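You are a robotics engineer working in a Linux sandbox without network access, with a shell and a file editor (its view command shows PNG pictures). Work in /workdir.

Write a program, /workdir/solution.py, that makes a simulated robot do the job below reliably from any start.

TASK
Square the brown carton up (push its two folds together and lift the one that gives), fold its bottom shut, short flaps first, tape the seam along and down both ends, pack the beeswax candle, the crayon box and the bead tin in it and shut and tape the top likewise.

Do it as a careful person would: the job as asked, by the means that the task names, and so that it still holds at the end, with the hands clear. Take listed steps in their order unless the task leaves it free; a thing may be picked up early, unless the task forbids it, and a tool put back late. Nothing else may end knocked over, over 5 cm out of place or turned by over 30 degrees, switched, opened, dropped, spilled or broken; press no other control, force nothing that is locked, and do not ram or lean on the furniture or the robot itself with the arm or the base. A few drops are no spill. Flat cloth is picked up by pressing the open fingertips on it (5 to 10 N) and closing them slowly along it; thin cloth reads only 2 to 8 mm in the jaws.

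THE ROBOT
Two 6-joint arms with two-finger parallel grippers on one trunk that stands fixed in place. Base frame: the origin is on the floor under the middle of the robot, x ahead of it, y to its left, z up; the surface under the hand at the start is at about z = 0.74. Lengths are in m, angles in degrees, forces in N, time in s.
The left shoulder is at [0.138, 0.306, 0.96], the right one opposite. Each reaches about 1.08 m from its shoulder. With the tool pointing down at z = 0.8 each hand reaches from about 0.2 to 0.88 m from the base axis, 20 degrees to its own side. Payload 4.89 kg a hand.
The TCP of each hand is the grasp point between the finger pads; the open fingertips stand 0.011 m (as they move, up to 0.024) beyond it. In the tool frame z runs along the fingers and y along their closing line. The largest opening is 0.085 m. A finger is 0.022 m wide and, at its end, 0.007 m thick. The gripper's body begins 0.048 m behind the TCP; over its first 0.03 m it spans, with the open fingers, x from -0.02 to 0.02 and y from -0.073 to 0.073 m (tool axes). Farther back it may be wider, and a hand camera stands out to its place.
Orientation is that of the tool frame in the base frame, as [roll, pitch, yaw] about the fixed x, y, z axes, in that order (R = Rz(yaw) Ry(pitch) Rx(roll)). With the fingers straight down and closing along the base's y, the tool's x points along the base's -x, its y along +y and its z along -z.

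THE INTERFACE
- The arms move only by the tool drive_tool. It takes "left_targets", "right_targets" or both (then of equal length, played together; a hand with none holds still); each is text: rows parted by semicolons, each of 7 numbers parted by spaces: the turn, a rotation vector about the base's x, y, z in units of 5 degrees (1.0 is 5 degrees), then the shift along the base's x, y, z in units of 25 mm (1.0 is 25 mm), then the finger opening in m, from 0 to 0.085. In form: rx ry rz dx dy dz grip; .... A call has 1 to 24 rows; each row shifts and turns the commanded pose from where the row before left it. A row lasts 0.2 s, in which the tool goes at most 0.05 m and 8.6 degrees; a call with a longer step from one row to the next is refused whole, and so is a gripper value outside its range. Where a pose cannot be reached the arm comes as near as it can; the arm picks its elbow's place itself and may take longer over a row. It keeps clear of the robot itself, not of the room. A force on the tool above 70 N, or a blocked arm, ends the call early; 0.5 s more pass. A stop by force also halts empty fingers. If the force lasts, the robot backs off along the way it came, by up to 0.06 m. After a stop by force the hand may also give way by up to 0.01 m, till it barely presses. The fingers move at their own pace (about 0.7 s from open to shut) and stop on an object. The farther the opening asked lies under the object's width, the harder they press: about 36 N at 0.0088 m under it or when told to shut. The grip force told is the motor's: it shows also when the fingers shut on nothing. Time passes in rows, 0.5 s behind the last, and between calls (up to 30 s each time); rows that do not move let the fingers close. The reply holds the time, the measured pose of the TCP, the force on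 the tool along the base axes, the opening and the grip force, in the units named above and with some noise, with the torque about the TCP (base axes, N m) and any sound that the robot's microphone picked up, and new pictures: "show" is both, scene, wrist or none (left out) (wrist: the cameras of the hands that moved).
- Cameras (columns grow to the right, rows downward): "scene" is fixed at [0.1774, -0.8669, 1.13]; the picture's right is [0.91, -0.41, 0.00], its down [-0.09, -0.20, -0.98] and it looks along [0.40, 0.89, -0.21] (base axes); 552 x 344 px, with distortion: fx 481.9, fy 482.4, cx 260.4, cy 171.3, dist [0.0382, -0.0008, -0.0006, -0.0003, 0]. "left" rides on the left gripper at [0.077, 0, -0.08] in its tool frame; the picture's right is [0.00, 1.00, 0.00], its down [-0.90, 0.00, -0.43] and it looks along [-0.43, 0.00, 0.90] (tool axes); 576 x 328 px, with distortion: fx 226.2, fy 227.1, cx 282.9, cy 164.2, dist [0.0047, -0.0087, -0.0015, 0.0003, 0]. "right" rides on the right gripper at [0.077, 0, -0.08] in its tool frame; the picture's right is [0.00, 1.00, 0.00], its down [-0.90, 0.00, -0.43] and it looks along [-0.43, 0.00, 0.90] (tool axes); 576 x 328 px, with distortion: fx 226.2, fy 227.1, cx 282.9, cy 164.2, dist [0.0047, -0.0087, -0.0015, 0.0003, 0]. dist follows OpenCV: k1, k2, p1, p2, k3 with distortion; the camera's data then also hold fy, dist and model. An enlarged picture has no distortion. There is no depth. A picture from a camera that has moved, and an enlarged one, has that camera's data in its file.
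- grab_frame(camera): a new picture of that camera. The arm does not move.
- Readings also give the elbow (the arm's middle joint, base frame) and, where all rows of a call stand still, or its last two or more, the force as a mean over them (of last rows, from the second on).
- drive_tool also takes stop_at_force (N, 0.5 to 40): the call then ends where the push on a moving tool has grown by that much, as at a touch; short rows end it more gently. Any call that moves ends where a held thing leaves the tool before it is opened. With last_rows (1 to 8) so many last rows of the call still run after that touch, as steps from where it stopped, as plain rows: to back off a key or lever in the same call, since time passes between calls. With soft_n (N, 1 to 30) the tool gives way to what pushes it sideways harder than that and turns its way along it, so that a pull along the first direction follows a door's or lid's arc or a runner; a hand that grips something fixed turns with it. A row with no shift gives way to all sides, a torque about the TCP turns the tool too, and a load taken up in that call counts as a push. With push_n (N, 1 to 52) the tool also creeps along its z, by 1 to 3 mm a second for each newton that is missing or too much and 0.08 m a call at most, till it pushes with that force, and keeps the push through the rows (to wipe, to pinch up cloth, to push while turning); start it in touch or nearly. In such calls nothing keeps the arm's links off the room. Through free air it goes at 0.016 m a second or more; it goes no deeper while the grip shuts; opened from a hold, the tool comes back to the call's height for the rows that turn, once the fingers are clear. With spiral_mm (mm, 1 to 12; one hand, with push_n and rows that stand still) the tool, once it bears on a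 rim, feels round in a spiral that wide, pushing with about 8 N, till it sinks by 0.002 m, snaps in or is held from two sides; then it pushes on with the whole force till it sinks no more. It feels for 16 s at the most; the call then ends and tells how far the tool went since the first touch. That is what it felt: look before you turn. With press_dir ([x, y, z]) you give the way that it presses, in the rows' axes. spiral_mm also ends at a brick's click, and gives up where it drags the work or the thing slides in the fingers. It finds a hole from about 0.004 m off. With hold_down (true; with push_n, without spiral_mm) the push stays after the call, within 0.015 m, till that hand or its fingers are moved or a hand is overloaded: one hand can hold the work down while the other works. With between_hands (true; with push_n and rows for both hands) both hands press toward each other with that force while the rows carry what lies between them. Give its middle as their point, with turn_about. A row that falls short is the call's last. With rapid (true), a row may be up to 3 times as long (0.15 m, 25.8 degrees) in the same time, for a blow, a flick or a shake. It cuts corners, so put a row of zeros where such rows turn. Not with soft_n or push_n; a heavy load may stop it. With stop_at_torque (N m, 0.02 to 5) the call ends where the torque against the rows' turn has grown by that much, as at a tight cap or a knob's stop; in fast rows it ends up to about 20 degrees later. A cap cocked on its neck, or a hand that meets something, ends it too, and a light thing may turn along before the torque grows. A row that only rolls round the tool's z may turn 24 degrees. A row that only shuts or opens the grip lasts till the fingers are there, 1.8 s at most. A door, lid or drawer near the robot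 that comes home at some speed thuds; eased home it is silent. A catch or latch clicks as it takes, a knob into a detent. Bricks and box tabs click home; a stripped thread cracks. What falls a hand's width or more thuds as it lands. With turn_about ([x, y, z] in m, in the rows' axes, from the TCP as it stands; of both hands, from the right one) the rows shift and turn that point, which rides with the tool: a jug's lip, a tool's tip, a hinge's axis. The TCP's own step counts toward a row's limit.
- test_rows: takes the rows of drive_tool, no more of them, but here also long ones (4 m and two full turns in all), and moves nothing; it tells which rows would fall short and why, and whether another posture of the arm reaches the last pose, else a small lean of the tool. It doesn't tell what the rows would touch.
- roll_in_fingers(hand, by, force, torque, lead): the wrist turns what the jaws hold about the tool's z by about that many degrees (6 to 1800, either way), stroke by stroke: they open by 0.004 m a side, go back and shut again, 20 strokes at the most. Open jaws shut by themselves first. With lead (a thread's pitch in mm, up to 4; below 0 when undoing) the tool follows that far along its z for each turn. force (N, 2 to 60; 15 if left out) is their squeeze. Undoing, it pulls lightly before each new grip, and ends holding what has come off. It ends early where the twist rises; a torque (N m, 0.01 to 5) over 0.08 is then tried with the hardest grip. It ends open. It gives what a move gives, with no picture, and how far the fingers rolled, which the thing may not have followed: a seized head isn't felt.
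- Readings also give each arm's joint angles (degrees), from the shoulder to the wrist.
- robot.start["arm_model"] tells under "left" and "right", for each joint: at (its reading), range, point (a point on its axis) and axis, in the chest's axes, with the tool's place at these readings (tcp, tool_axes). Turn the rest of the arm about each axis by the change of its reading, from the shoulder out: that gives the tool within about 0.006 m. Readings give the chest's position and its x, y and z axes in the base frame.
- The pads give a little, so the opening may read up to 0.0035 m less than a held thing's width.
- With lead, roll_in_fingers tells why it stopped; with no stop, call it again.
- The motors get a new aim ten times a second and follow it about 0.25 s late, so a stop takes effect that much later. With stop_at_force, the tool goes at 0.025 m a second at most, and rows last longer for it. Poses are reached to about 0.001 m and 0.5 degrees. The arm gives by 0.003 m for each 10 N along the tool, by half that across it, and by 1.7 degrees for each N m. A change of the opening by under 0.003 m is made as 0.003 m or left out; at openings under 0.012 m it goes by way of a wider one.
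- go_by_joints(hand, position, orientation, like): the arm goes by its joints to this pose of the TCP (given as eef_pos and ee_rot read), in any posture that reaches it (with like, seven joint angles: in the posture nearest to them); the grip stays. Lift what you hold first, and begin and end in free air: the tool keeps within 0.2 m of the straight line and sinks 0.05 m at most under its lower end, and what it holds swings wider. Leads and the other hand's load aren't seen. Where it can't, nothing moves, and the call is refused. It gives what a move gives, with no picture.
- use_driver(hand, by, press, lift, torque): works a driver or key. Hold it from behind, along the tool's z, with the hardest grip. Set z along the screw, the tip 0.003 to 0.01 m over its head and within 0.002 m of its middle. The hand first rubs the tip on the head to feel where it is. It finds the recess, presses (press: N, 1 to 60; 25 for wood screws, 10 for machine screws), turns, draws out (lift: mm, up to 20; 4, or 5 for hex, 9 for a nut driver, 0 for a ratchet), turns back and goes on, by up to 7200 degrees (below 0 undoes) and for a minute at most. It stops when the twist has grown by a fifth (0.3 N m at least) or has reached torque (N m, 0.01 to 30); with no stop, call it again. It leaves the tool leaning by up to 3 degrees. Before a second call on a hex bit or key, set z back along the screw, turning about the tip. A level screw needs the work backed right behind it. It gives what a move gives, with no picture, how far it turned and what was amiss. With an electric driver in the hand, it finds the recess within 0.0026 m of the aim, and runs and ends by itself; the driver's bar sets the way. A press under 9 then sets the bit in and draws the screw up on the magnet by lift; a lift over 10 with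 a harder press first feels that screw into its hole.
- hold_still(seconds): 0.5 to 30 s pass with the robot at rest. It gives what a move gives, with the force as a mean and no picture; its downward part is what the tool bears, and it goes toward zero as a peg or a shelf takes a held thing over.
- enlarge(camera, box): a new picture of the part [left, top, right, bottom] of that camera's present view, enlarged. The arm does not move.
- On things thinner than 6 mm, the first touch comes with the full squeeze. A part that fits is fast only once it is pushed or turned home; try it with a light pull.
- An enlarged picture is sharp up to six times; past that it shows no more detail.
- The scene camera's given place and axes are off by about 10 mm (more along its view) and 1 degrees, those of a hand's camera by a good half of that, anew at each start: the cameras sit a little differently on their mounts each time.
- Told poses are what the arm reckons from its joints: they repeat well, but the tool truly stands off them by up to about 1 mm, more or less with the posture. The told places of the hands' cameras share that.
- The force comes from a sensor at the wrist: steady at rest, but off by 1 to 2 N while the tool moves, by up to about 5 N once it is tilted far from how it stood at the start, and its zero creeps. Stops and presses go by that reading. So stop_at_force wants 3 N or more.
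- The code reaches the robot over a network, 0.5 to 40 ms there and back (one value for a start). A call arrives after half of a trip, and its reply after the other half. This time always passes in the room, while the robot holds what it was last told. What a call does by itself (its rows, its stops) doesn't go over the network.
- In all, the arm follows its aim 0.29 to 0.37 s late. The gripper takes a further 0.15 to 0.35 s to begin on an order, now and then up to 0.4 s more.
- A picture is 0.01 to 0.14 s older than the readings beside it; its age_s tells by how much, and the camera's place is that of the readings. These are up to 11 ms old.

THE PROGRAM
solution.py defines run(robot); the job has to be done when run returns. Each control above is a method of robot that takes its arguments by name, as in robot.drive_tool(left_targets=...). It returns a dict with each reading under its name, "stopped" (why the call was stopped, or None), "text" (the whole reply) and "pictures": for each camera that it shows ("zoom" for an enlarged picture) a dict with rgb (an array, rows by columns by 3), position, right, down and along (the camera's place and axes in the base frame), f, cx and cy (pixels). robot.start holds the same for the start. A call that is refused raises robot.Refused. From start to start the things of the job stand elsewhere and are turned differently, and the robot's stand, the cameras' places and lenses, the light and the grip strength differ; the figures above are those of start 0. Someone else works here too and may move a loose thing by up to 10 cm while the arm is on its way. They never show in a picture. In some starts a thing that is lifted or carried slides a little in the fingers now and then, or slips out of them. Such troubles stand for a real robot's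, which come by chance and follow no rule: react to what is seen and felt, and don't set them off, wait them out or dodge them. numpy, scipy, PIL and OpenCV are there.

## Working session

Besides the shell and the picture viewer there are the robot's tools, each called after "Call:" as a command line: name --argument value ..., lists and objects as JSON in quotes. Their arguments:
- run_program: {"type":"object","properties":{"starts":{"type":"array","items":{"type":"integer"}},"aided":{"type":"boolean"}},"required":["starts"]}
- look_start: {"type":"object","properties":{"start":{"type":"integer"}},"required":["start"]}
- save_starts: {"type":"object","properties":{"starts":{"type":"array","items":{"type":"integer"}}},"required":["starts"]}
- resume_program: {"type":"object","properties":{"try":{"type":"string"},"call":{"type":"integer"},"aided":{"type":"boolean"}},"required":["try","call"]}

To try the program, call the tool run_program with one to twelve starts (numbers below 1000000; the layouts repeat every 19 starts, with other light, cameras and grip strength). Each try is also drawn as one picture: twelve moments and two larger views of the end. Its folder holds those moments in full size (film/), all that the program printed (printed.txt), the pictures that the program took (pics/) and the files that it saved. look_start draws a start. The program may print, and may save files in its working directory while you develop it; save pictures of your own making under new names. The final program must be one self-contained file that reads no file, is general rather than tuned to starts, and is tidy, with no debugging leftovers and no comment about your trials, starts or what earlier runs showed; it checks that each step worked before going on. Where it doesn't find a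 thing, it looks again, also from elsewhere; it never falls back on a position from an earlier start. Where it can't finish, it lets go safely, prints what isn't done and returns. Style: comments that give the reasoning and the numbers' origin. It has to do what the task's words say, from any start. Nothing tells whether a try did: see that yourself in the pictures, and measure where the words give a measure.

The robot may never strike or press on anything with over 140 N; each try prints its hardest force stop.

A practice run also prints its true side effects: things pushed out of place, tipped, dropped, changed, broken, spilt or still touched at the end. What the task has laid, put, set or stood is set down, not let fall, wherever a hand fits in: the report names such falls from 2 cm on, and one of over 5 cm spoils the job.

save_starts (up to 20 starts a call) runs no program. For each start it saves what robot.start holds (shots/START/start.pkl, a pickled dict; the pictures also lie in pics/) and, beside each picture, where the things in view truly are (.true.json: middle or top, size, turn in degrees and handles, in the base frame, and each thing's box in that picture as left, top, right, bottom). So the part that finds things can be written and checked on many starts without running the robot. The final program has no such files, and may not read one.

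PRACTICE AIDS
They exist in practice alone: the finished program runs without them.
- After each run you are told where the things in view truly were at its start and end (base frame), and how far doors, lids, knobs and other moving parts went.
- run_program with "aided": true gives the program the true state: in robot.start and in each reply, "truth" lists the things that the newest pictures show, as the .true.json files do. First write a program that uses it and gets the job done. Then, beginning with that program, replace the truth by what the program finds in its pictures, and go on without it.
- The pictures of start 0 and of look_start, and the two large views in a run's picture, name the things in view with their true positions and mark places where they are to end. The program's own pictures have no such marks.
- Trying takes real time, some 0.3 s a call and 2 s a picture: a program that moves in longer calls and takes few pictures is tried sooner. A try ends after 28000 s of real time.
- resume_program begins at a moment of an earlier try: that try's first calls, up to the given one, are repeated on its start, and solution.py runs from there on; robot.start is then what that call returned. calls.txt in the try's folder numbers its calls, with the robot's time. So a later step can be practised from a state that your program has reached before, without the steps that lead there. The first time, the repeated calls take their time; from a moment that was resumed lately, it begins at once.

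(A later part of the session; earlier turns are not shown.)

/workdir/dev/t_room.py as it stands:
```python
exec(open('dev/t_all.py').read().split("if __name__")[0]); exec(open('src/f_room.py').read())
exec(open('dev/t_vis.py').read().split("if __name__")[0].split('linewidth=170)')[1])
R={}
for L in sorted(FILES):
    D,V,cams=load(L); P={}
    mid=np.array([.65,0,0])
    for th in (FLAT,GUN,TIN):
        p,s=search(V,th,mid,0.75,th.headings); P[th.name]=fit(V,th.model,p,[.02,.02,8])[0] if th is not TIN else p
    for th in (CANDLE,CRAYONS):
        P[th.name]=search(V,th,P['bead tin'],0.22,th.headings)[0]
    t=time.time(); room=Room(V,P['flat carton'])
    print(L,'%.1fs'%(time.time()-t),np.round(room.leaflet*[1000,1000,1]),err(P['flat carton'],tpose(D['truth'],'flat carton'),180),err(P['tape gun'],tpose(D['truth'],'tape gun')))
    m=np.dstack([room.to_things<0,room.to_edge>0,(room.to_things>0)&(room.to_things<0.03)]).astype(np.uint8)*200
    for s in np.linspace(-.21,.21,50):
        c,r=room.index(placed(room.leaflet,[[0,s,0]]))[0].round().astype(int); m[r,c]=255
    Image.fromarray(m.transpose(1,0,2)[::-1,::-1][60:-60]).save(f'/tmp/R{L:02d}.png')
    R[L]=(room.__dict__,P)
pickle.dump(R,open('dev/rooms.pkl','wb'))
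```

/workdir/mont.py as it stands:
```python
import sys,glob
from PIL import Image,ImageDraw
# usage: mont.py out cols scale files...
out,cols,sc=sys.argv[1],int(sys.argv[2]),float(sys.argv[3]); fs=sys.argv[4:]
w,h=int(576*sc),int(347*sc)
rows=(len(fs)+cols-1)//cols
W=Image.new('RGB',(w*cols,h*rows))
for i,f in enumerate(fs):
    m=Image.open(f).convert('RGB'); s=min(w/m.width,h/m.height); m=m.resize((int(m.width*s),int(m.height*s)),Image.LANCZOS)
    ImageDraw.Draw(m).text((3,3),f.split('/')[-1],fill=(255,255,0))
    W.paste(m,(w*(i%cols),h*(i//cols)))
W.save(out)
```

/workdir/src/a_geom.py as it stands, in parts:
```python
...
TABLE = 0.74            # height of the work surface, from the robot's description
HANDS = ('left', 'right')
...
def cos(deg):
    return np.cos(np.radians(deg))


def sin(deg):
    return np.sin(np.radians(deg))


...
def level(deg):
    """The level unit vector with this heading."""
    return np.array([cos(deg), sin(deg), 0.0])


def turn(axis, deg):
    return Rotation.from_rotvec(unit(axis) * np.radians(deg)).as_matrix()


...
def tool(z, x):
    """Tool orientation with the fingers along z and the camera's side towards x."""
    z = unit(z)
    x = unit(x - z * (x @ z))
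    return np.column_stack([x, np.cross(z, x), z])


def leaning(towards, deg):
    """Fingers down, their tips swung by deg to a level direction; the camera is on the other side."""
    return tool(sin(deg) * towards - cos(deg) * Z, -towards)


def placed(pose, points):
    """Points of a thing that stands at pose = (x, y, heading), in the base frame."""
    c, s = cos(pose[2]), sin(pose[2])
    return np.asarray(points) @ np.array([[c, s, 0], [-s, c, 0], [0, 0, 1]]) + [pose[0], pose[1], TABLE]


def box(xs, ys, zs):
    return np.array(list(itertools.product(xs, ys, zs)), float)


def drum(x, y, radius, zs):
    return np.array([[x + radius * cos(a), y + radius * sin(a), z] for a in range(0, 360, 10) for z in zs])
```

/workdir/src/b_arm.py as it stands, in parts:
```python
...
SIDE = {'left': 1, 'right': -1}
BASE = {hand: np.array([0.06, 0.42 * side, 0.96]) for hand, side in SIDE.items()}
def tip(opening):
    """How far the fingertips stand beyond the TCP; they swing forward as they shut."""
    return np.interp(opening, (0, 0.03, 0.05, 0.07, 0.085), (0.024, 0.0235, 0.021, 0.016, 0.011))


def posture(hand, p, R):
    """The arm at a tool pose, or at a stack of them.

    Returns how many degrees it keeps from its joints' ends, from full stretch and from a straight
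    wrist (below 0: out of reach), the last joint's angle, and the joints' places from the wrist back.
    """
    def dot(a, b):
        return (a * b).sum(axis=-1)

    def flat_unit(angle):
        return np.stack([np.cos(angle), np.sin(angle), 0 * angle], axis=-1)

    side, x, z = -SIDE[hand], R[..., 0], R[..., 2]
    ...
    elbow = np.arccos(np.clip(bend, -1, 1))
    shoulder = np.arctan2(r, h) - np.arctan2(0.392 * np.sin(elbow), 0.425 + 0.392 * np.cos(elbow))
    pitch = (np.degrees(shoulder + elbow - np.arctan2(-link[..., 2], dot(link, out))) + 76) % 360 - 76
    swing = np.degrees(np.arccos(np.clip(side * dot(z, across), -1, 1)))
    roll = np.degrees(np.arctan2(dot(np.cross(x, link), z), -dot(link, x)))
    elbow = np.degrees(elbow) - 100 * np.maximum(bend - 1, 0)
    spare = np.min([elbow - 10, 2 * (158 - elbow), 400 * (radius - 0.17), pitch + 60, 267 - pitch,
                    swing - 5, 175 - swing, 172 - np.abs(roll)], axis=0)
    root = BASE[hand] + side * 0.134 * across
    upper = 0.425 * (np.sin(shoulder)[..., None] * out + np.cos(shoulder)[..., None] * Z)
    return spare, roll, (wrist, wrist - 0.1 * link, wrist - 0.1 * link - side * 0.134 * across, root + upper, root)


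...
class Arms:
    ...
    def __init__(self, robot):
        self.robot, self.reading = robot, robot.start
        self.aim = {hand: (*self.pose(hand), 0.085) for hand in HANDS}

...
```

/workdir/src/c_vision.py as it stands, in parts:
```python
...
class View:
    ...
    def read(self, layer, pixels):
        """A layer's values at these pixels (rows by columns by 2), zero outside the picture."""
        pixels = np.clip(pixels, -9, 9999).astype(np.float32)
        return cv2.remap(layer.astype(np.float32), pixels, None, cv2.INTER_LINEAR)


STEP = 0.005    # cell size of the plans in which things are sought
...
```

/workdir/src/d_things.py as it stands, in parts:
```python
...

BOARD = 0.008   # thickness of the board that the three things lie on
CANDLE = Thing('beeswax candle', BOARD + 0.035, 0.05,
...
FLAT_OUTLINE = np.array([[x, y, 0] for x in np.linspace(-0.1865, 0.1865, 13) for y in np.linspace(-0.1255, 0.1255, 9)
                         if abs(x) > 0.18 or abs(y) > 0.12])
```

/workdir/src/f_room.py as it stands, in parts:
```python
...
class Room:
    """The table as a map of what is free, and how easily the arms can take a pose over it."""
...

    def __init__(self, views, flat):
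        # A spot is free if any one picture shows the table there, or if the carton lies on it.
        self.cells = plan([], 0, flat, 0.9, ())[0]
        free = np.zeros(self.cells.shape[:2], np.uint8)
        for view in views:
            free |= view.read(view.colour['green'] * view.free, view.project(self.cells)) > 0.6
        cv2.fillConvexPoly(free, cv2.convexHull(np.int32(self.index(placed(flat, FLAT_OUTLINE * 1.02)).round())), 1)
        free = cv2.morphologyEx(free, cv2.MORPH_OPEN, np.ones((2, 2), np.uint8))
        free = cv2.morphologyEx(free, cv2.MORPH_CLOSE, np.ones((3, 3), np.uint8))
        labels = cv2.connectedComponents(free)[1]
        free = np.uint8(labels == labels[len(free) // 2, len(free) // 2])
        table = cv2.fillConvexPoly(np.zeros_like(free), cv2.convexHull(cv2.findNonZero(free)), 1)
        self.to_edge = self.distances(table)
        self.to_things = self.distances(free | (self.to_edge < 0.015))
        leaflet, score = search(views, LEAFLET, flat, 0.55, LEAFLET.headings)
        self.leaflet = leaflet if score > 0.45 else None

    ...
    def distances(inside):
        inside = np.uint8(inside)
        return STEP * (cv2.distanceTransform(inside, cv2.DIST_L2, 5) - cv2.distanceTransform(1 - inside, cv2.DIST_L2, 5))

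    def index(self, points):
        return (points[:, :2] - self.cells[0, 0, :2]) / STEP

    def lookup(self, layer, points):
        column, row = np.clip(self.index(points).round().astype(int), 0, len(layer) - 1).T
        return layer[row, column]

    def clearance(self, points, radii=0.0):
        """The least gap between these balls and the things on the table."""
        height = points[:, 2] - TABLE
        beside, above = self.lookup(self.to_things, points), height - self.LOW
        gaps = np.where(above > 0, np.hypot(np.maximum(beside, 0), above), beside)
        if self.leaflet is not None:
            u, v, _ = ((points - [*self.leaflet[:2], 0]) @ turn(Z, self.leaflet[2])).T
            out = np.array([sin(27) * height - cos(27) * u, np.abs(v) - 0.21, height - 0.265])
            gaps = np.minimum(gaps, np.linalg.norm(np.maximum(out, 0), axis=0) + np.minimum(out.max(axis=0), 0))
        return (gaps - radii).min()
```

```bash
cd /workdir && python - <<'EOF'
s=open('src/b_arm.py').read()
s=s.replace('''    root = BASE[hand] + side * 0.134 * across
    upper = 0.425 * (np.sin(shoulder)[..., None] * out + np.cos(shoulder)[..., None] * Z)
    return spare, roll, (wrist, wrist - 0.1 * link, wrist - 0.1 * link - side * 0.134 * across, root + upper, root)
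''','''    offset, upper = side * 0.134 * across, 0.425 * (np.sin(shoulder)[..., None] * out + np.cos(shoulder)[..., None] * Z)
    forearm_end = wrist - 0.1 * link - offset
    balls = [wrist, wrist - 0.1 * link] + [forearm_end + (BASE[hand] + upper - forearm_end) * k for k in (0, 0.3, 0.6)]
    balls += [BASE[hand] + offset + upper * k for k in (1, 0.66, 0.33, 0)] + [BASE[hand] + 0 * upper]
    return spare, roll, np.stack(balls, axis=-2)
''').replace("and the joints' places from the wrist back.","and ten points along the arm from the wrist back.")
open('src/b_arm.py','w').write(s)
s=open('src/f_room.py').read()
s=s.replace('''    def __init__(self, views, flat):''','''    def __init__(self, views, flat, gun):''')
s=s.replace('''        cv2.fillConvexPoly(free, cv2.convexHull(np.int32(self.index(placed(flat, FLAT_OUTLINE * 1.02)).round())), 1)
''','''        self.draw(free, placed(flat, FLAT_OUTLINE * 1.02), 1)
''').replace('''        self.to_things = self.distances(free | (self.to_edge < 0.015))
''','''        free |= self.to_edge < 0.015
        for solid in GUN_BODY:              # the table shows under the gun's handle
            self.draw(free, placed(gun, solid), 0)
        self.to_things = self.distances(free)
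''').replace('''    def index(self, points):
        return (points[:, :2] - self.cells[0, 0, :2]) / STEP

    def lookup(self, layer, points):
        column, row = np.clip(self.index(points).round().astype(int), 0, len(layer) - 1).T
        return layer[row, column]
''','''    def index(self, points):
        return np.int32(np.clip(np.round((points[..., :2] - self.cells[0, 0, :2]) / STEP), 0, len(self.cells) - 1))

    def draw(self, layer, points, value):
        cv2.fillConvexPoly(layer, cv2.convexHull(self.index(points)), value)

    def lookup(self, layer, points):
        index = self.index(points)
        return layer[index[..., 1], index[..., 0]]
''')
a=s.index('    def clearance')
s=s[:a]+'''    def gaps(self, points):
        """How far these points are from the things on the table."""
        height = points[..., 2] - TABLE
        beside, above = self.lookup(self.to_things, points), height - self.LOW
        gaps = np.where(above > 0, np.hypot(np.maximum(beside, 0), above), beside)
        if self.leaflet is not None:
            u, v, _ = np.moveaxis((points - [*self.leaflet[:2], 0]) @ turn(Z, self.leaflet[2]), -1, 0)
            out = np.array([sin(27) * height - cos(27) * u, np.abs(v) - 0.21, height - 0.265, u - 0.2])
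            gaps = np.minimum(gaps, np.linalg.norm(np.maximum(out, 0), axis=0) + np.minimum(out.max(axis=0), 0))
        return gaps

    def ease(self, frames, why=None, load=None, **ways):
        """For each frame (x, y, heading), how easily the hands take these poses, given in that frame.

        1 stands for 15 degrees to spare in every joint and 15 mm around the arms; below 0 it can't be done.
        """
        frames = np.atleast_2d(frames)
        turns = Rotation.from_euler('z', frames[:, 2:], degrees=True).as_matrix()
        scores, arms = {}, []
        for hand, way in ways.items():
            p = np.einsum('fij,nj->fni', turns, [g[0] for g in way]) + (frames * [1, 1, 0] + TABLE * Z)[:, None]
            R = turns[:, None] @ np.array([g[1] for g in way])
            spare, _, arm = posture(hand, p, R)
            own = np.array([gripper(g[2]) + (load if load and hand == 'right' else []) for g in way])
            balls = np.concatenate([p[:, :, None] + np.einsum('fnij,nkj->fnki', R, own[..., :3]), arm], axis=2)
            radii = np.r_[own[0, :, 3], [0.06] * 3, [0.045] * 2, [0.06] * 4, 0.075]
            arms.append((balls, radii))
            x, y, z = np.moveaxis(balls[:, :, :-7], -1, 0)
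            trunk = np.minimum(np.hypot(x, y) - 0.08, np.hypot(np.maximum(x - 0.15, 0), np.maximum(z - 0.8, 0)))
            scores[hand + ' reach'] = spare / 15
            scores[hand + ' things'] = (self.gaps(balls) - radii).min(axis=2) / 0.015
            scores[hand + ' table'] = (balls[:, :, 4:, 2] - TABLE - radii[4:]).min(axis=2) / 0.015
            scores[hand + ' trunk'] = (trunk - radii[:-7]).min(axis=2) / 0.015
            scores[hand + ' itself'] = between_balls(balls[:, :, :-9], radii[:-9], balls[:, :, -4:], radii[-4:]) / 0.015
        if len(arms) == 2:
            (left, left_radii), (right, right_radii) = arms
            scores['arms'] = np.minimum(between_balls(left[:, :, -10:], left_radii[-10:], right, right_radii),
                                        between_balls(left, left_radii, right[:, :, -10:], right_radii[-10:])) / 0.015
        if why is not None: why.update({k: v[0] for k, v in scores.items()})
        return np.min([score.min(axis=1) for score in scores.values()], axis=0)


def gripper(opening):
    """Balls (x, y, z, radius) in the tool frame that stand for fingertips, knuckles, body and camera."""
    y = opening / 2
    return [(0, side * at, z, r) for at, z, r in ((y + 0.003, tip(opening) - 0.008, 0.012), (0.3 * y + 0.042, -0.05, 0.02))
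            for side in (1, -1)] + [(-0.01, 0, -0.1, 0.045), (0, 0, -0.17, 0.045), (0.08, 0, -0.1, 0.028)]


def between_balls(a, a_radii, b, b_radii):
    return (np.linalg.norm(a[..., None, :] - b[..., None, :, :], axis=-1) - a_radii[:, None] - b_radii).min(axis=(-1, -2))
'''
open('src/f_room.py','w').write(s)
s=open('src/d_things.py').read()
s=s.replace('''BOARD = 0.008''','''GUN_BODY = [box((-0.153, 0), (-0.029, -0.006), (0,)), drum(0.036, 0.011, 0.052, (0,)),
            np.r_[drum(0.141, -0.048, 0.013, (0,)), drum(0.06, -0.01, 0.03, (0,))]]       # seen from above

BOARD = 0.008''')
open('src/d_things.py','w').write(s)
s=open('dev/t_room.py').read()
s=s.replace("Room(V,P['flat carton'])","Room(V,P['flat carton'],P['tape gun'])").replace("[0].round().astype(int)","[0]")
open('dev/t_room.py','w').write(s)
EOF
cat > src/g_poses.py <<'EOF'


# ---------------------------------------------------------------- where the hands go
# Poses are (position, orientation, opening) in the carton's frame: x along the seam and away from
# the robot, y to the left, z from the table top. The hinges lie 0.1117 and 0.0767 from its middle.

HALF_LENGTH, HALF_WIDTH = 0.1117, 0.0767
BOARD_THICKNESS = 0.0035


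def on(frame, pose):
    """A pose, or a list of them, taken from a frame (x, y, heading) to the base frame."""
    if isinstance(pose, list):
        return [on(frame, p) for p in pose]
    return placed(frame, pose[0]), turn(Z, frame[2]) @ pose[1], pose[2]


def shifted(pose, by):
    return pose[0] + by, pose[1], pose[2]


def fingertips(point, R, opening):
    """The pose that puts the middle between the fingertips at a point."""
    return np.asarray(point, float) - tip(opening) * R[:, 2], R, opening


def at_fold(hand, hinge, angle, squeeze, lap=0.003, lean=0.0):
    """A hand's two fingers against a fold of the carton, which rests on its lowest hinge at y = hinge.

    The wall from that hinge to the fold (0.22 on the left, 0.15 on the right) has risen by angle.
    The fingers stand squeeze too close, and reach down past the fold by lap.
    """
    side = SIDE[hand]
    wall = 0.22 if hand == 'left' else 0.15
    R = leaning(-side * Y, lean)
    point = np.array([0, hinge + side * wall * cos(angle), 0.0035 + wall * sin(angle)])
    point += (0.0123 - squeeze) * R[:, 0] + lap * R[:, 2]      # half a finger's width and half the board
    point[2] = max(point[2], 0.0005 + 0.011 * sin(lean))
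    return fingertips(point, R, 0.05)


def at_wall(hand, height, slope, gap):
    """A hand's two fingers on the middle of a long wall; slope turns both hands about the line between them."""
    inward, along = -SIDE[hand] * Y, sin(slope) * X - cos(slope) * Z
    R = tool(cos(40) * inward + sin(40) * along, sin(40) * inward - cos(40) * along)
    return fingertips(height * Z - (0.0785 + gap) * inward - 0.011 * R[:, 0], R, 0.07)


def on_flap(hinge, inward, angle, radius, R, opening, off=0.0):
    """Fingertips on the outside of a flap that has been folded inward by angle, radius from its hinge."""
    normal = sin(angle) * Z - cos(angle) * inward
    off += 0.0015 + 0.011 * abs(normal @ R[:, 0]) + 0.0035 * abs(normal @ R[:, 1])    # half a board, half a finger
    return fingertips(hinge + radius * (sin(angle) * inward + cos(angle) * Z) + off * normal, R, opening)


def on_far_flap(rim, angle, off=0.0):
    """The right hand, wide open along the seam: its far finger folds the far short flap."""
    pose = on_flap(np.array([HALF_LENGTH, -0.012, rim - 0.004]), -X, angle, np.interp(angle, (0, 90), (0.06, 0.066)),
                   leaning(Y, 0), 0.085, off)
    return shifted(pose, -0.046 * X)


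def on_near_flap(rim, angle, off=0.0, turned=0.0):
    return on_flap(np.array([-HALF_LENGTH, -0.012, rim - 0.004]), X, angle, np.interp(angle, (0, 90), (0.06, 0.04)),
                   leaning(level(turned), 40), 0.0, off)


def on_long_flap(hand, rim, angle, lean, off=0.0):
    side = SIDE[hand]
    return on_flap(np.array([0, side * HALF_WIDTH, rim]), -side * Y, angle, np.interp(angle, (0, 90), (0.062, 0.048)),
                   leaning(-side * Y, lean), 0.05, off)


# The gun is held by its handle close to the roll, with the fingers slanted towards its nose.
GRIP, ROLLER = np.array([-0.052, -0.0175, 0]), np.array([0.141, -0.048, 0])


def gun_axes(dive):
    """The gun standing over the seam with its nose pointing away, and down by dive."""
    nose = cos(dive) * X - sin(dive) * Z
    return np.column_stack([nose, np.cross(-Y, nose), -Y])


def with_roller(point, dive, hold):
    """The right hand's pose that puts the roller's middle at a point; hold is the tool's pose in the gun's frame."""
    axes = gun_axes(dive)
    return point + axes @ (hold[0] - ROLLER), axes @ hold[1], 0.0
EOF
python dev/t_room.py > /dev/null
cat > dev/t_plan.py <<'EOF'
import pickle,time,sys
exec(''.join(open('src/'+f).read() for f in ('a_geom.py','b_arm.py','c_vision.py','d_things.py','f_room.py','g_poses.py')))
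np.set_printoptions(precision=2,suppress=True,linewidth=170)
RO=pickle.load(open('dev/rooms.pkl','rb'))
def room_of(L):
    r=Room.__new__(Room); r.__dict__.update(RO[L][0]); return r,RO[L][1]
hold=(GRIP,leaning(X,41))
load=[(*(hold[1].T@(np.array(c)-GRIP)),r) for c,r in (((0.036,0.011,0),0.055),((-0.14,-0.0175,0),0.02))]
def steps():
    S={}
    S['square']=[dict(left=[at_fold('left',.075,b,.002,.01,l) for b,l in ((38,0),(45,0),(68,13),(70,0),(90,0))],
                      right=[at_fold('right',.075,g,.002,.01,l) for g,l in ((38,0),(45,0),(68,11),(24,18),(0,32))])]
    def clamp(h0,h1,az): return {h:[at_wall(h,hh,a,g) for hh,a,g in ((h0,az,0.03),(h0,az,0),(.7*(h0+h1)+.012,az-45,0),(h1,az-90,0),(h1,az-90,.03))] for h in HANDS}
    S['turn']=[clamp(.1135,.126,az) for az in (45,60,75,30)]
    S['flip1']=[clamp(.126,.1135,az) for az in (45,60,75,30)]
    S['flip2']=[clamp(.1135,.0555,az) for az in (45,60,75,30)]
    for rim in (.177,.103):
        S['short%d'%(rim*1000)]=[dict(left=[on_near_flap(rim,a,o,t) for a,o in ((0,.03),(105,0))],right=[on_far_flap(rim,a,o) for a,o in ((0,.03),(98,0))]) for t in (0,-30,-60)]
        S['long%d'%(rim*1000)]=[dict(left=[on_long_flap('left',rim,a,l,o) for a,l,o in ((0,55,.02),(55,55,0),(55,55,0),(90,35,0))],right=[on_far_flap(rim,98)]*2+[on_long_flap('right',rim,a,35,o) for a,o in ((0,.02),(90,0))])]
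        top=rim+.0045
        P1=fingertips([-.08,0,top],leaning(X,40),.07); P2=fingertips([.05,.058,top],leaning(-Y,35),.05)
        S['tape%d'%(rim*1000)]=[dict(left=[P1]*3+[P2]*3,right=[with_roller(np.array([x,0,top+z]),d,hold) for x,z,d in ((.14,-.06,100),(.12,0,90),(.05,.012,60),(-.1,.012,30),(-.126,-.06,dn),(-.14,-.06,dn))],load=load) for dn in (25,35)]
    return S
S=steps()
foot=np.array([[x,y,0] for x in (-.126,0,.126) for y in (-.08,.08)])
def sites(room,flat):
    F=np.array([[flat[0]+dx,flat[1]+dy,h] for dx in np.arange(-.2,.21,.02) for dy in np.arange(-.2,.21,.025) for h in range(-50,31,10)])
    P=np.array([placed(f,foot) for f in F])
    ok=(room.lookup(room.to_edge,P).min(axis=1)>0.015)&(room.gaps(P).min(axis=1)>0.03)
    return F[ok]
if __name__=='__main__':
  for L in map(int,sys.argv[1:]) if sys.argv[1:] else range(19):
    room,P=room_of(L); F=sites(room,P['flat carton']); t=time.time()
    E={k:np.array([room.ease(F,**o) for o in opts]) for k,opts in S.items()}
    tot=np.min([e.max(axis=0) for e in E.values()],axis=0)
    for i in np.argsort(-tot)[:1 if len(sys.argv)<2 else 4]:
        o=''
        for k in S:
            j=E[k][:,i].argmax(); why={}; room.ease(F[i],why,**S[k][j]); w=min(why,key=lambda q:why[q].min())
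            if E[k][j,i]<max(1,tot[i]+.2): o+=f' | {k}[{j}] {E[k][j,i]:.1f} {w}@{why[w].argmin()}'
        print(L,len(F),(tot>1).sum(),F[i],'%.2f %.0fs'%(tot[i],time.time()-t),o)
EOF
time python dev/t_plan.py
```

```text
0 52 0 [  0.65   0.02 -10.  ] -1.08 0s  | square[0] -0.8 right things@4 | flip2[2] -0.2 right table@1 | tape103[0] -1.1 right things@0
1 505 19 [0.59 0.12 0.  ] 1.58 1s  | turn[3] 1.8 right reach@3 | flip1[3] 1.8 right reach@3 | flip2[0] 1.6 right things@4
2 417 20 [  0.65   0.05 -20.  ] 1.47 1s  | turn[0] 1.5 left reach@0 | flip1[0] 1.5 left reach@0 | flip2[0] 1.5 left reach@0 | tape103[1] 1.5 right things@0
3 570 26 [0.59 0.07 0.  ] 1.59 2s  | flip2[0] 1.7 right things@4 | tape103[1] 1.6 right reach@5
4 155 0 [0.65 0.07 0.  ] 0.89 0s  | tape177[0] 0.9 right reach@0
5 818 4 [  0.67   0.06 -20.  ] 1.47 2s  | turn[0] 1.5 left reach@0 | flip1[0] 1.5 left reach@0 | flip2[0] 1.5 left reach@0
6 349 0 [ 0.52  0.11 10.  ] 0.88 1s  | turn[3] 1.0 left reach@0 | flip1[3] 1.0 left reach@0 | flip2[3] 0.9 left things@4 | tape103[1] 0.9 right things@0
7 754 30 [0.61 0.09 0.  ] 1.69 2s  | turn[3] 1.9 right reach@3 | flip1[3] 1.9 right reach@3 | flip2[0] 1.7 left reach@0 | tape103[1] 1.8 right reach@5
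8 345 0 [  0.66  -0.35 -10.  ] -1.67 1s  | square[0] -1.7 left reach@4 | turn[1] 0.9 right reach@0 | flip1[1] 0.9 right reach@0 | flip2[1] 0.9 right reach@0 | tape177[1] -0.2 right reach@5 | tape103[1] -0.8 right reach@4
9 471 1 [  0.7    0.05 -10.  ] 1.08 1s  | flip2[1] 1.2 right things@4 | short177[0] 1.1 right reach@0 | tape177[0] 1.1 right reach@0
10 349 0 [  0.66   0.02 -30.  ] 0.92 1s  | turn[1] 0.9 left reach@0 | flip1[1] 0.9 left reach@0 | flip2[1] 0.9 left reach@0
11 268 1 [  0.62   0.12 -20.  ] 1.02 1s  | tape177[1] 1.0 right trunk@5 | tape103[1] 1.0 right trunk@5
12 387 1 [0.55 0.04 0.  ] 1.15 1s  | flip2[1] 1.3 right things@4 | tape177[1] 1.3 right reach@5 | tape103[1] 1.1 right reach@5
13 533 1 [  0.73  -0.12 -10.  ] 1.02 1s  | turn[0] 1.0 left reach@3 | flip1[0] 1.1 left reach@3 | flip2[0] 1.2 left reach@3 | tape177[1] 1.1 right reach@0
14 323 15 [  0.65   0.09 -10.  ] 1.52 1s  | turn[0] 1.5 left reach@0 | flip1[0] 1.5 left reach@0 | flip2[0] 1.5 left reach@0
15 372 0 [  0.61   0.11 -10.  ] 0.91 1s  | flip2[0] 0.9 left things@4 | tape103[1] 1.1 right things@0
16 851 3 [0.59 0.18 0.  ] 1.13 2s  | short177[0] 1.1 right reach@0 | tape177[1] 1.3 right trunk@5 | tape103[1] 1.3 right trunk@5
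17 99 0 [0.63 0.07 0.  ] 0.71 0s  | flip2[1] 0.7 right things@4 | tape103[1] 0.7 right things@0
18 573 14 [  0.62   0.09 -10.  ] 1.50 1s  | turn[0] 1.5 left reach@0 | flip1[0] 1.5 left reach@0 | flip2[0] 1.5 left reach@0
real	0m23.676s
user	0m21.825s
sys	0m1.165s
```

```bash
cd /workdir && cat > dev/t_plan2.py <<'EOF'
exec(open('dev/t_plan.py').read().split("if __name__")[0])
foot=np.array([[x,y,0] for x in (-.114,0,.114) for y in (-.08,.08)])
def sites(room,flat):
    F=np.array([[flat[0]+dx,flat[1]+dy,h] for dx in np.arange(-.2,.21,.01) for dy in np.arange(-.2,.21,.02) for h in range(-60,41,10)])
    P=np.array([placed(f,foot) for f in F])
    ok=(room.lookup(room.to_edge,P).min(axis=1)>0.005)&(room.gaps(P).min(axis=1)>0.03)
    return F[ok]
for L in map(int,sys.argv[1:]):
    room,P=room_of(L); F=sites(room,P['flat carton']); t=time.time()
    E={k:np.array([room.ease(F,**o) for o in opts]) for k,opts in S.items()}
    for group in (['square','turn'],['turn','short177','long177','tape177','flip1'],['flip2','short103','long103','tape103'],['tape103'],['tape177']):
      tot=np.min([E[k].max(axis=0) for k in group],axis=0)
      for i in np.argsort(-tot)[:2]:
        o=''
        for k in group:
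            j=E[k][:,i].argmax(); why={}; room.ease(F[i],why,**S[k][j]); w=min(why,key=lambda q:why[q].min())
            if E[k][j,i]<max(1,tot[i]+.2): o+=f' | {k}[{j}] {E[k][j,i]:.1f} {w}@{why[w].argmin()}'
        print(L,len(F),(tot>1).sum(),F[i],'%.2f'%(tot[i]),o)
EOF
python dev/t_plan2.py 8 0 17
```

```text
8 1513 1 [ 0.66 -0.3  10.  ] 1.03  | square[0] 1.1 left reach@4 | turn[1] 1.0 right reach@1
8 1513 1 [ 0.64 -0.32 10.  ] 1.00  | square[0] 1.0 left reach@4 | turn[1] 1.1 right reach@1
8 1513 0 [  0.67  -0.34 -10.  ] 0.06  | turn[1] 0.9 right reach@0 | tape177[1] 0.1 right reach@5 | flip1[1] 0.9 right reach@0
8 1513 0 [  0.67  -0.36 -10.  ] -0.00  | turn[1] 0.9 right reach@0 | tape177[1] -0.0 left reach@3 | flip1[1] 0.9 right reach@0
8 1513 0 [ 0.66 -0.36  0.  ] -0.03  | flip2[1] -0.0 right things@4 | tape103[1] -0.0 arms@0
8 1513 0 [ 0.62 -0.36 10.  ] -0.04  | flip2[1] 0.1 right things@4 | tape103[1] -0.0 arms@0
8 1513 0 [ 0.61 -0.38 10.  ] -0.01  | tape103[1] -0.0 arms@0
8 1513 0 [ 0.66 -0.36  0.  ] -0.03  | tape103[1] -0.0 arms@0
8 1513 0 [  0.67  -0.34 -10.  ] 0.06  | tape177[1] 0.1 right reach@5
8 1513 0 [  0.67  -0.36 -10.  ] -0.00  | tape177[1] -0.0 left reach@3
0 518 178 [ 0.64  0.11 10.  ] 2.17  | square[0] 2.3 right things@4 | turn[3] 2.2 left reach@0
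0 518 178 [ 0.63  0.11 10.  ] 2.16  | turn[3] 2.2 left reach@0
0 518 53 [0.62 0.05 0.  ] 1.84  | long177[0] 2.0 left reach@1 | tape177[1] 1.8 right reach@0
0 518 53 [0.63 0.03 0.  ] 1.72  | tape177[1] 1.7 right reach@5 | flip1[1] 1.9 left reach@0
0 518 0 [0.62 0.05 0.  ] 0.51  | flip2[1] 0.7 right things@4 | tape103[1] 0.5 right things@0
0 518 0 [0.62 0.07 0.  ] 0.51  | tape103[0] 0.5 right things@0
0 518 9 [  0.64   0.01 -40.  ] 1.64  | tape103[1] 1.6 right reach@1
0 518 9 [  0.65   0.01 -40.  ] 1.57  | tape103[1] 1.6 arms@3
0 518 90 [  0.63   0.01 -10.  ] 2.35  | tape177[1] 2.4 right things@0
0 518 90 [  0.63   0.07 -10.  ] 2.35  | tape177[1] 2.4 right things@0
17 670 195 [ 0.63  0.12 10.  ] 2.13  | square[0] 2.2 right things@4 | turn[3] 2.1 left reach@0
17 670 195 [ 0.62  0.12 10.  ] 2.12  | turn[3] 2.1 left reach@0
17 670 73 [0.61 0.06 0.  ] 2.00  | turn[3] 2.0 left reach@0 | long177[0] 2.0 left reach@1 | tape177[1] 2.0 right reach@5 | flip1[3] 2.0 left reach@0
17 670 73 [0.61 0.08 0.  ] 1.96  | turn[3] 2.0 right reach@3 | long177[0] 2.0 left reach@1 | tape177[1] 2.0 right reach@0 | flip1[3] 2.0 right reach@3
17 670 9 [0.61 0.08 0.  ] 1.53  | flip2[1] 1.5 left reach@0 | tape103[1] 1.7 right reach@5
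17 670 9 [  0.62   0.1  -10.  ] 1.49  | flip2[0] 1.5 left reach@0 | tape103[1] 1.6 right things@0
17 670 58 [  0.64   0.04 -30.  ] 2.12  | tape103[1] 2.1 right reach@1
17 670 58 [  0.65   0.06 -30.  ] 2.02  | tape103[1] 2.0 right reach@1
17 670 121 [  0.65   0.08 -20.  ] 2.59  | tape177[1] 2.6 right reach@1
17 670 121 [  0.65   0.06 -20.  ] 2.57  | tape177[1] 2.6 right reach@0
```

```bash
cd /workdir && cat > dev/t_plan3.py <<'EOF'
exec(open('dev/t_plan2.py').read().split("for L in map")[0])
for L in map(int,sys.argv[1:]):
  room,P=room_of(L); F=sites(room,P['flat carton'])
  for phi in (15,28,41,55):
    hold=(GRIP,leaning(X,phi))
    load=[(*(hold[1].T@(np.array(c)-GRIP)),r) for c,r in (((0.036,0.011,0),0.055),((-0.14,-0.0175,0),0.02))]
    S={}
    for rim in (.177,.103):
        top=rim+.0045
        g=lambda pts:[with_roller(np.array([x,0,top+z]),d,hold) for x,z,d in pts]
        S['A%d'%(rim*1000)]=[dict(left=[fingertips([-.08,0,top],leaning(X,ln),.07)]*3,right=g(((.135,-.055,df),(.12,0,85),(.05,.012,60))),load=load) for df in (100,90) for ln in (40,20,60)]
        S['B%d'%(rim*1000)]=[dict(left=[fingertips([x,.058,top],leaning(level(az),45),0)]*3,right=g(((-.02,.012,50),(-.12,.012,dn),(-.128,-.055,dn))),load=load) for dn in (25,38) for x,az in ((.05,-90),(0,-60))]
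    E={k:np.array([room.ease(F,**o) for o in opts]) for k,opts in S.items()}
    for group in (['A177','B177'],['A103','B103']):
      tot=np.min([E[k].max(axis=0) for k in group],axis=0)
      for i in np.argsort(-tot)[:2]:
        o=''
        for k in group:
            j=E[k][:,i].argmax(); why={}; room.ease(F[i],why,**S[k][j]); w=min(why,key=lambda q:why[q].min())
            o+=f' | {k}[{j}] {E[k][j,i]:.1f} {w}@{why[w].argmin()}'
            if 'right reach' in w:
                ps=on(F[i],S[k][j]['right'][why[w].argmin()]); import kin; q=kin.ik('right',*ps[:2]); o+=str(None if q is None else q[0].round())
        print(L,phi,(tot>1).sum(),F[i],'%.2f'%(tot[i]),o)
EOF
PYTHONPATH=dev python dev/t_plan3.py 8
```

```text
Traceback (most recent call last):
  File "/workdir/dev/t_plan3.py", line 1, in <module>
    exec(open('dev/t_plan2.py').read().split("for L in map")[0])
    ~~~~^^^^^^^^^^^^^^^^^^^^^^^^^^^^^^^^^^^^^^^^^^^^^^^^^^^^^^^^
  File "<string>", line 1, in <module>
  File "<string>", line 2, in <module>
  File "<string>", line 4, in <module>
ModuleNotFoundError: No module named 'cv2'
```

```bash
cd /workdir && sed -i '1i import sys; sys.path.insert(0,"dev")' dev/t_plan3.py && python dev/t_plan3.py 8
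```

```text
8 15 42 [ 0.63 -0.34  0.  ] 1.44  | A177[4] 1.4 right reach@1[-24.  36.  60.  41.  27.  27.] | B177[2] 1.8 right reach@0[-39.   1. 110.  44.  31. -22.]
8 15 42 [ 0.64 -0.34  0.  ] 1.42  | A177[4] 1.4 arms@0 | B177[2] 1.7 right reach@0[-38.   3. 109.  44.  31. -21.]
8 15 75 [ 0.64 -0.32 10.  ] 1.74  | A103[5] 1.7 right reach@1[-19.  45.  55.  40.  31.  21.] | B103[2] 2.2 right reach@0[-36.  13. 108.  50.  37. -26.]
8 15 75 [ 0.65 -0.32 10.  ] 1.72  | A103[5] 1.7 right reach@1[-19.  47.  52.  39.  31.  21.] | B103[0] 2.1 right reach@0[-35.  15. 106.  50.  37. -25.]
8 28 85 [  0.68  -0.26 -50.  ] 2.04  | A177[3] 2.1 right reach@0[-25.  23. 105. 167.  37. 135.] | B177[3] 2.0 left reach@0
8 28 85 [  0.66  -0.28 -50.  ] 2.03  | A177[3] 2.0 right reach@0[-27.  20. 108. 164.  35. 132.] | B177[3] 2.2 right reach@2[ 29.  21. 140. 234. 101. 128.]
8 28 94 [ 0.63 -0.34 10.  ] 1.94  | A103[5] 1.9 right reach@2[-30.  14. 101.  71.  34.   8.] | B103[2] 2.1 right reach@0[-40.   3. 116.  66.  37. -13.]
8 28 94 [ 0.62 -0.34 10.  ] 1.92  | A103[5] 1.9 left reach@0 | B103[2] 2.2 right reach@0[-41.   2. 117.  65.  38. -13.]
8 41 99 [  0.64  -0.3  -50.  ] 2.31  | A177[3] 2.7 right reach@0[-27.  15. 105. 144.  46. 123.] | B177[3] 2.3 left reach@0
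8 41 99 [  0.66  -0.28 -50.  ] 2.19  | A177[3] 2.8 right reach@0[-24.  17. 102. 146.  47. 126.] | B177[1] 2.2 left reach@0
8 41 106 [  0.66  -0.28 -50.  ] 2.44  | A103[3] 2.8 right reach@0[-24.  23. 107. 156.  47. 126.] | B103[3] 2.4 left reach@0
8 41 106 [  0.68  -0.26 -50.  ] 2.31  | A103[3] 2.7 right reach@2[ -3.  10. 126. 189.  74. 131.] | B103[3] 2.3 left reach@0
8 55 119 [  0.67  -0.28 -40.  ] 2.67  | A177[3] 3.4 right reach@2[ -4.  -2. 117. 158.  77. 122.] | B177[1] 2.7 right reach@2[ 43.  25. 138. 225. 132. 124.]
8 55 119 [  0.66  -0.28 -40.  ] 2.57  | A177[3] 3.4 right reach@2[ -4.  -3. 118. 158.  77. 122.] | B177[1] 2.6 right reach@2[ 45.  24. 139. 225. 133. 125.]
8 55 117 [  0.7  -0.3 -40. ] 2.31  | A103[3] 3.5 right reach@2[ -6.   8. 119. 170.  76. 120.] | B103[3] 2.3 left reach@0
8 55 117 [  0.67  -0.28 -40.  ] 2.26  | A103[3] 3.4 right reach@2[ -4.   4. 123. 171.  77. 122.] | B103[3] 2.3 right reach@2[ 35.  23. 141. 219. 118. 132.]
```

```bash
cd /workdir && python - <<'EOF'
s=open('src/g_poses.py').read()
s=s.replace('''def on_long_flap(hand, rim, angle, lean, off=0.0):
    side = SIDE[hand]
    return on_flap(np.array([0, side * HALF_WIDTH, rim]), -side * Y, angle, np.interp(angle, (0, 90), (0.062, 0.048)),
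                   leaning(-side * Y, lean), 0.05, off)''','''def on_long_flap(hand, rim, angle, lean, off=0.0, turned=0.0):
    side = SIDE[hand]
    return on_flap(np.array([0, side * HALF_WIDTH, rim]), -side * Y, angle, np.interp(angle, (0, 90), (0.062, 0.048)),
                   leaning(level(-side * (90 - turned)), lean), 0.0, off)''')
s=s.replace("0.0035 * abs(normal @ R[:, 1])","0.007 * abs(normal @ R[:, 1]) / (2 if opening else 1)")
open('src/g_poses.py','w').write(s)
EOF
cat > dev/t_plan4.py <<'EOF'
exec(open('dev/t_plan2.py').read().split("for L in map")[0])
def steps(phi):
    hold=(GRIP,leaning(X,phi))
    load=[(*(hold[1].T@(np.array(c)-GRIP)),r) for c,r in (((0.036,0.011,0),0.053),((-0.14,-0.0175,0),0.02))]
    S={}
    S['square']=[dict(left=[at_fold('left',.075,b,.002,.01,l) for b,l in ((38,0),(45,0),(68,13),(70,ll*.6),(90,ll))],
                      right=[at_fold('right',.075,g,.002,.01,l) for g,l in ((38,0),(45,0),(68,11),(24,18),(0,32))]) for ll in (0,30)]
    def clamp(h0,h1,az): return {h:[at_wall(h,hh,a,g) for hh,a,g in ((h0,az,0.03),(h0,az,0),(.7*(h0+h1)+.012,az-45,0),(h1,az-90,0),(h1,az-90,.03))] for h in HANDS}
    S['turn']=[clamp(.12,.12,az) for az in (45,60,75,30)]
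    S['flip2']=[clamp(.1135,.0555,az) for az in (45,60,75,30)]
    for rim in (.177,.103):
        S['short%d'%(rim*1000)]=[dict(left=[on_near_flap(rim,a,o,t) for a,o in ((0,.03),(105,0))],right=[on_far_flap(rim,a,o) for a,o in ((0,.03),(98,0))]) for t in (0,-35)]
        S['long%d'%(rim*1000)]=[dict(left=[on_long_flap('left',rim,a,l,o,t) for a,l,o in ((0,55,.02),(55,55,0),(55,55,0),(90,35,0))],right=[on_far_flap(rim,98)]*2+[on_long_flap('right',rim,a,35,o,t2) for a,o in ((0,.02),(90,0))]) for t in (0,30) for t2 in (0,30)]
        top=rim+.0045
        g=lambda pts:[with_roller(np.array([x,0,top+z]),d,hold) for x,z,d in pts]
        S['A%d'%(rim*1000)]=[dict(left=[fingertips([-.08,0,top],leaning(X,ln),.07)]*3,right=g(((.135,-.055,df),(.12,0,85),(.05,.012,60))),load=load) for df in (100,90) for ln in (40,60)]
        S['B%d'%(rim*1000)]=[dict(left=[fingertips([x,.058,top],leaning(level(az),45),0)]*3,right=g(((-.02,.012,50),(-.12,.012,dn),(-.128,-.055,dn))),load=load) for dn in (25,38) for x,az in ((.05,-90),(0.02,-60))]
    return S
for L in map(int,sys.argv[1:]) if sys.argv[1:] else range(19):
  room,P=room_of(L); F=sites(room,P['flat carton']); t=time.time()
  for phi in (41,28) if L==8 else (41,):
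    S=steps(phi)
    E={k:np.array([room.ease(F,**o) for o in opts]) for k,opts in S.items()}
    tot=np.min([e.max(axis=0) for e in E.values()],axis=0)
    for i in np.argsort(-tot)[:3 if L==8 else 1]:
        o=''
        for k in S:
            j=E[k][:,i].argmax(); why={}; room.ease(F[i],why,**S[k][j]); w=min(why,key=lambda q:why[q].min())
            if E[k][j,i]<max(1,tot[i]+.2): o+=f' | {k}[{j}] {E[k][j,i]:.1f} {w}@{why[w].argmin()}'
        print(L,phi,len(F),(tot>1).sum(),F[i],'%.2f %.0fs'%(tot[i],time.time()-t),o)
EOF
python dev/t_plan4.py
```

```text
0 41 518 13 [  0.63   0.09 -10.  ] 1.51 2s  | turn[0] 1.5 left reach@0 | flip2[0] 1.5 left reach@0
1 41 2036 86 [ 0.58  0.12 10.  ] 1.69 8s  | flip2[0] 1.7 right things@4
2 41 1641 82 [  0.6    0.04 -10.  ] 1.59 7s  | turn[3] 1.6 right reach@3 | flip2[0] 1.6 left reach@0
3 41 2148 136 [ 0.6  0.1 10. ] 1.94 8s  | flip2[0] 2.1 left reach@0 | short177[0] 2.0 right reach@0 | B177[2] 2.1 right reach@2 | B103[2] 1.9 right reach@2
4 41 999 70 [0.65 0.06 0.  ] 1.89 4s  | turn[3] 2.1 right reach@3 | flip2[0] 1.9 left reach@0 | short177[0] 2.0 right reach@0
5 41 2919 24 [  0.64   0.02 -20.  ] 1.49 11s  | turn[0] 1.5 left reach@0 | flip2[0] 1.5 left reach@0
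6 41 1435 8 [0.54 0.13 0.  ] 1.29 5s  | B177[2] 1.3 right trunk@2 | B103[2] 1.3 right trunk@2
7 41 2733 143 [ 0.62  0.08 10.  ] 1.84 11s  | flip2[0] 2.0 left things@4 | short177[0] 2.0 right reach@0 | B177[2] 2.0 right reach@2 | B103[2] 1.8 right reach@2
8 41 1513 0 [ 0.64 -0.36  0.  ] 0.72 6s  | flip2[1] 0.9 right things@4 | B103[2] 0.7 right reach@2
8 41 1513 0 [ 0.64 -0.32 10.  ] 0.68 6s  | flip2[1] 0.7 right things@4 | A177[3] 0.7 arms@0
8 41 1513 0 [ 0.65 -0.34  0.  ] 0.56 6s  | turn[1] 1.0 right reach@1 | flip2[1] 1.0 right reach@1 | B103[2] 0.6 right reach@2
8 28 1513 0 [ 0.63 -0.34  0.  ] 0.98 12s  | flip2[1] 1.0 right reach@1 | A177[3] 1.0 arms@0
8 28 1513 0 [ 0.64 -0.34  0.  ] 0.96 12s  | flip2[1] 1.0 right reach@1
8 28 1513 0 [ 0.65 -0.34  0.  ] 0.95 12s  | turn[1] 1.0 right reach@1 | flip2[1] 1.0 right reach@1 | A177[3] 1.1 arms@0
9 41 1784 15 [  0.69   0.08 -20.  ] 1.40 8s  | turn[0] 1.4 left reach@4 | flip2[0] 1.5 left reach@0 | short177[0] 1.5 right reach@0
10 41 1390 9 [0.61 0.06 0.  ] 1.58 5s  | flip2[1] 1.6 left things@4
11 41 1287 50 [ 0.59  0.12 10.  ] 1.92 4s  | turn[3] 2.1 left reach@0 | flip2[0] 1.9 left reach@0 | short177[0] 2.1 right reach@0 | long103[0] 2.0 left reach@1 | B103[2] 2.1 right reach@2
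12 41 1567 13 [0.53 0.05 0.  ] 1.42 6s  | flip2[1] 1.4 right reach@0 | B177[2] 1.5 right reach@2 | B103[2] 1.4 right reach@2
13 41 2204 14 [  0.72  -0.11 -10.  ] 1.54 9s  | turn[0] 1.5 left reach@3 | flip2[0] 1.7 left reach@3 | B177[2] 1.7 right reach@2 | B103[2] 1.6 right reach@2
14 41 1454 76 [0.63 0.08 0.  ] 1.78 5s  | turn[3] 2.0 right reach@3 | flip2[0] 1.8 left reach@0
15 41 1370 12 [0.62 0.11 0.  ] 1.44 5s  | flip2[3] 1.5 left things@4 | A103[2] 1.4 right things@0
16 41 3073 14 [0.58 0.17 0.  ] 1.43 10s  | turn[3] 1.6 right reach@3 | flip2[0] 1.5 left reach@0 | short177[0] 1.6 right reach@0 | short103[0] 1.4 left reach@0
17 41 670 25 [0.61 0.08 0.  ] 1.53 2s  | flip2[1] 1.5 left reach@0
18 41 2187 62 [  0.6    0.08 -10.  ] 1.50 7s  | turn[0] 1.5 left reach@0 | flip2[0] 1.5 left reach@0
```

```bash
cd /workdir; ls runs/027_start14/pics runs/029_start14/pics runs/030_start14/pics runs/031_start14/pics runs/024_start14/pics| grep -v json | tr '\n' ' '; cat runs/026_start14/printed.txt | cut -c1-250 | tail -20; cat runs/027_start14/printed.txt | cut -c1-250 | tail -20
```

```text
runs/024_start14/pics: 098_left.png 106_zoom.png 109_zoom.png 111_zoom.png 114_zoom.png 116_zoom.png 118_zoom.png 121_zoom.png 123_zoom.png 125_zoom.png  runs/027_start14/pics: 120_zoom.png 122_zoom.png 125_zoom.png 127_zoom.png 129_zoom.png 131_zoom.png  runs/029_start14/pics: 132_zoom.png  runs/030_start14/pics: 133_zoom.png 142_scene.png 143_right.png 145_left.png 154_scene.png 162_scene.png 165_scene.png  runs/031_start14/pics: 168_scene.png 169_scene.png 174_left.png 178_left.png 182_left.png 188_left.png 191_left.png 196_left.png 201_left.png 205_left.png 209_left.png 214_scene.png 216_scene.png 218_scene.png 221_scene.png 223_scene.png 225_scene.png 227_scene.png 229_scene.png 231_scene.png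 233_scene.png   File "<frozen runpy>", line 88, in _run_code
  File "solution.py", line 217, in run
    b.move(right=g([x,0,top-z],a),v=0.003,hold=2); info('wall %.4f'%x,False)
    ~~~~~~^^^^^^^^^^^^^^^^^^^^^^^^^^^^^^^^^^^^^^^
  File "solution.py", line 78, in move
    return s.play(paths,**kw)
           ~~~~~~^^^^^^^^^^^^
  File "solution.py", line 49, in play
    r=s.call('drive_tool',**args,**kw)
  File "solution.py", line 31, in call
    return s.take(getattr(s.r,name)(**kw))
                  ~~~~~~~~~~~~~~~~~^^^^^^
           ~~~~~~~~~~~~^^
Refused: row 1 steps farther than a row can; nothing moved
left_eef_pos: [0.6894, 0.134, 0.9416]
left_ee_rot: [179.6, 35.4, 90.1]
left_ft_force: [1.1, -0.3, 13.3]
left_wrist_torque: [-0.09, 0.05, 0.11]
left_gripper_width: 0.0511
left_gripper_force: 1.8
left_joint angles: [1.1, 27.2, 0.0, 93.7, 122.2, 54.6, -88.3]
left_elbow: [0.2542, 0.4089, 1.338]
right_eef_pos: [0.2658, 0.0625, 0.9999]
right_ee_rot: [110.9, -22.3, 135.0]
right_ft_force: [2.4, -1.4, -2.5]
right_wrist_torque: [-0.06, 0.63, 0.35]
right_gripper_width: 0.0224
right_gripper_force: 26.3
right_joint angles: [51.1, 18.8, 0.0, 145.4, 234.9, 88.0, 113.0]
right_elbow: [0.14, -0.309, 1.362]
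right joints allow a turn about the tool's z of: [60.0, -280.0]
chest position: [-0.0001, -0.0002, 0.9601]
chest axes: [[1.0, 0.0, 0.0002], [0.0, 1.0, 0.0001], [-0.0002, -0.0001, 1.0]]
heard: snap
```

```bash
cd /workdir && python mont.py m.png 3 1.0 runs/024_start14/pics/098_left.png runs/027_start14/pics/131_zoom.png runs/029_start14/pics/132_zoom.png runs/030_start14/pics/133_zoom.png runs/030_start14/pics/154_scene.png runs/030_start14/pics/165_scene.png runs/031_start14/pics/209_left.png runs/031_start14/pics/233_scene.png runs/031_start14/pics/174_left.png
```

```text
(no output)
```

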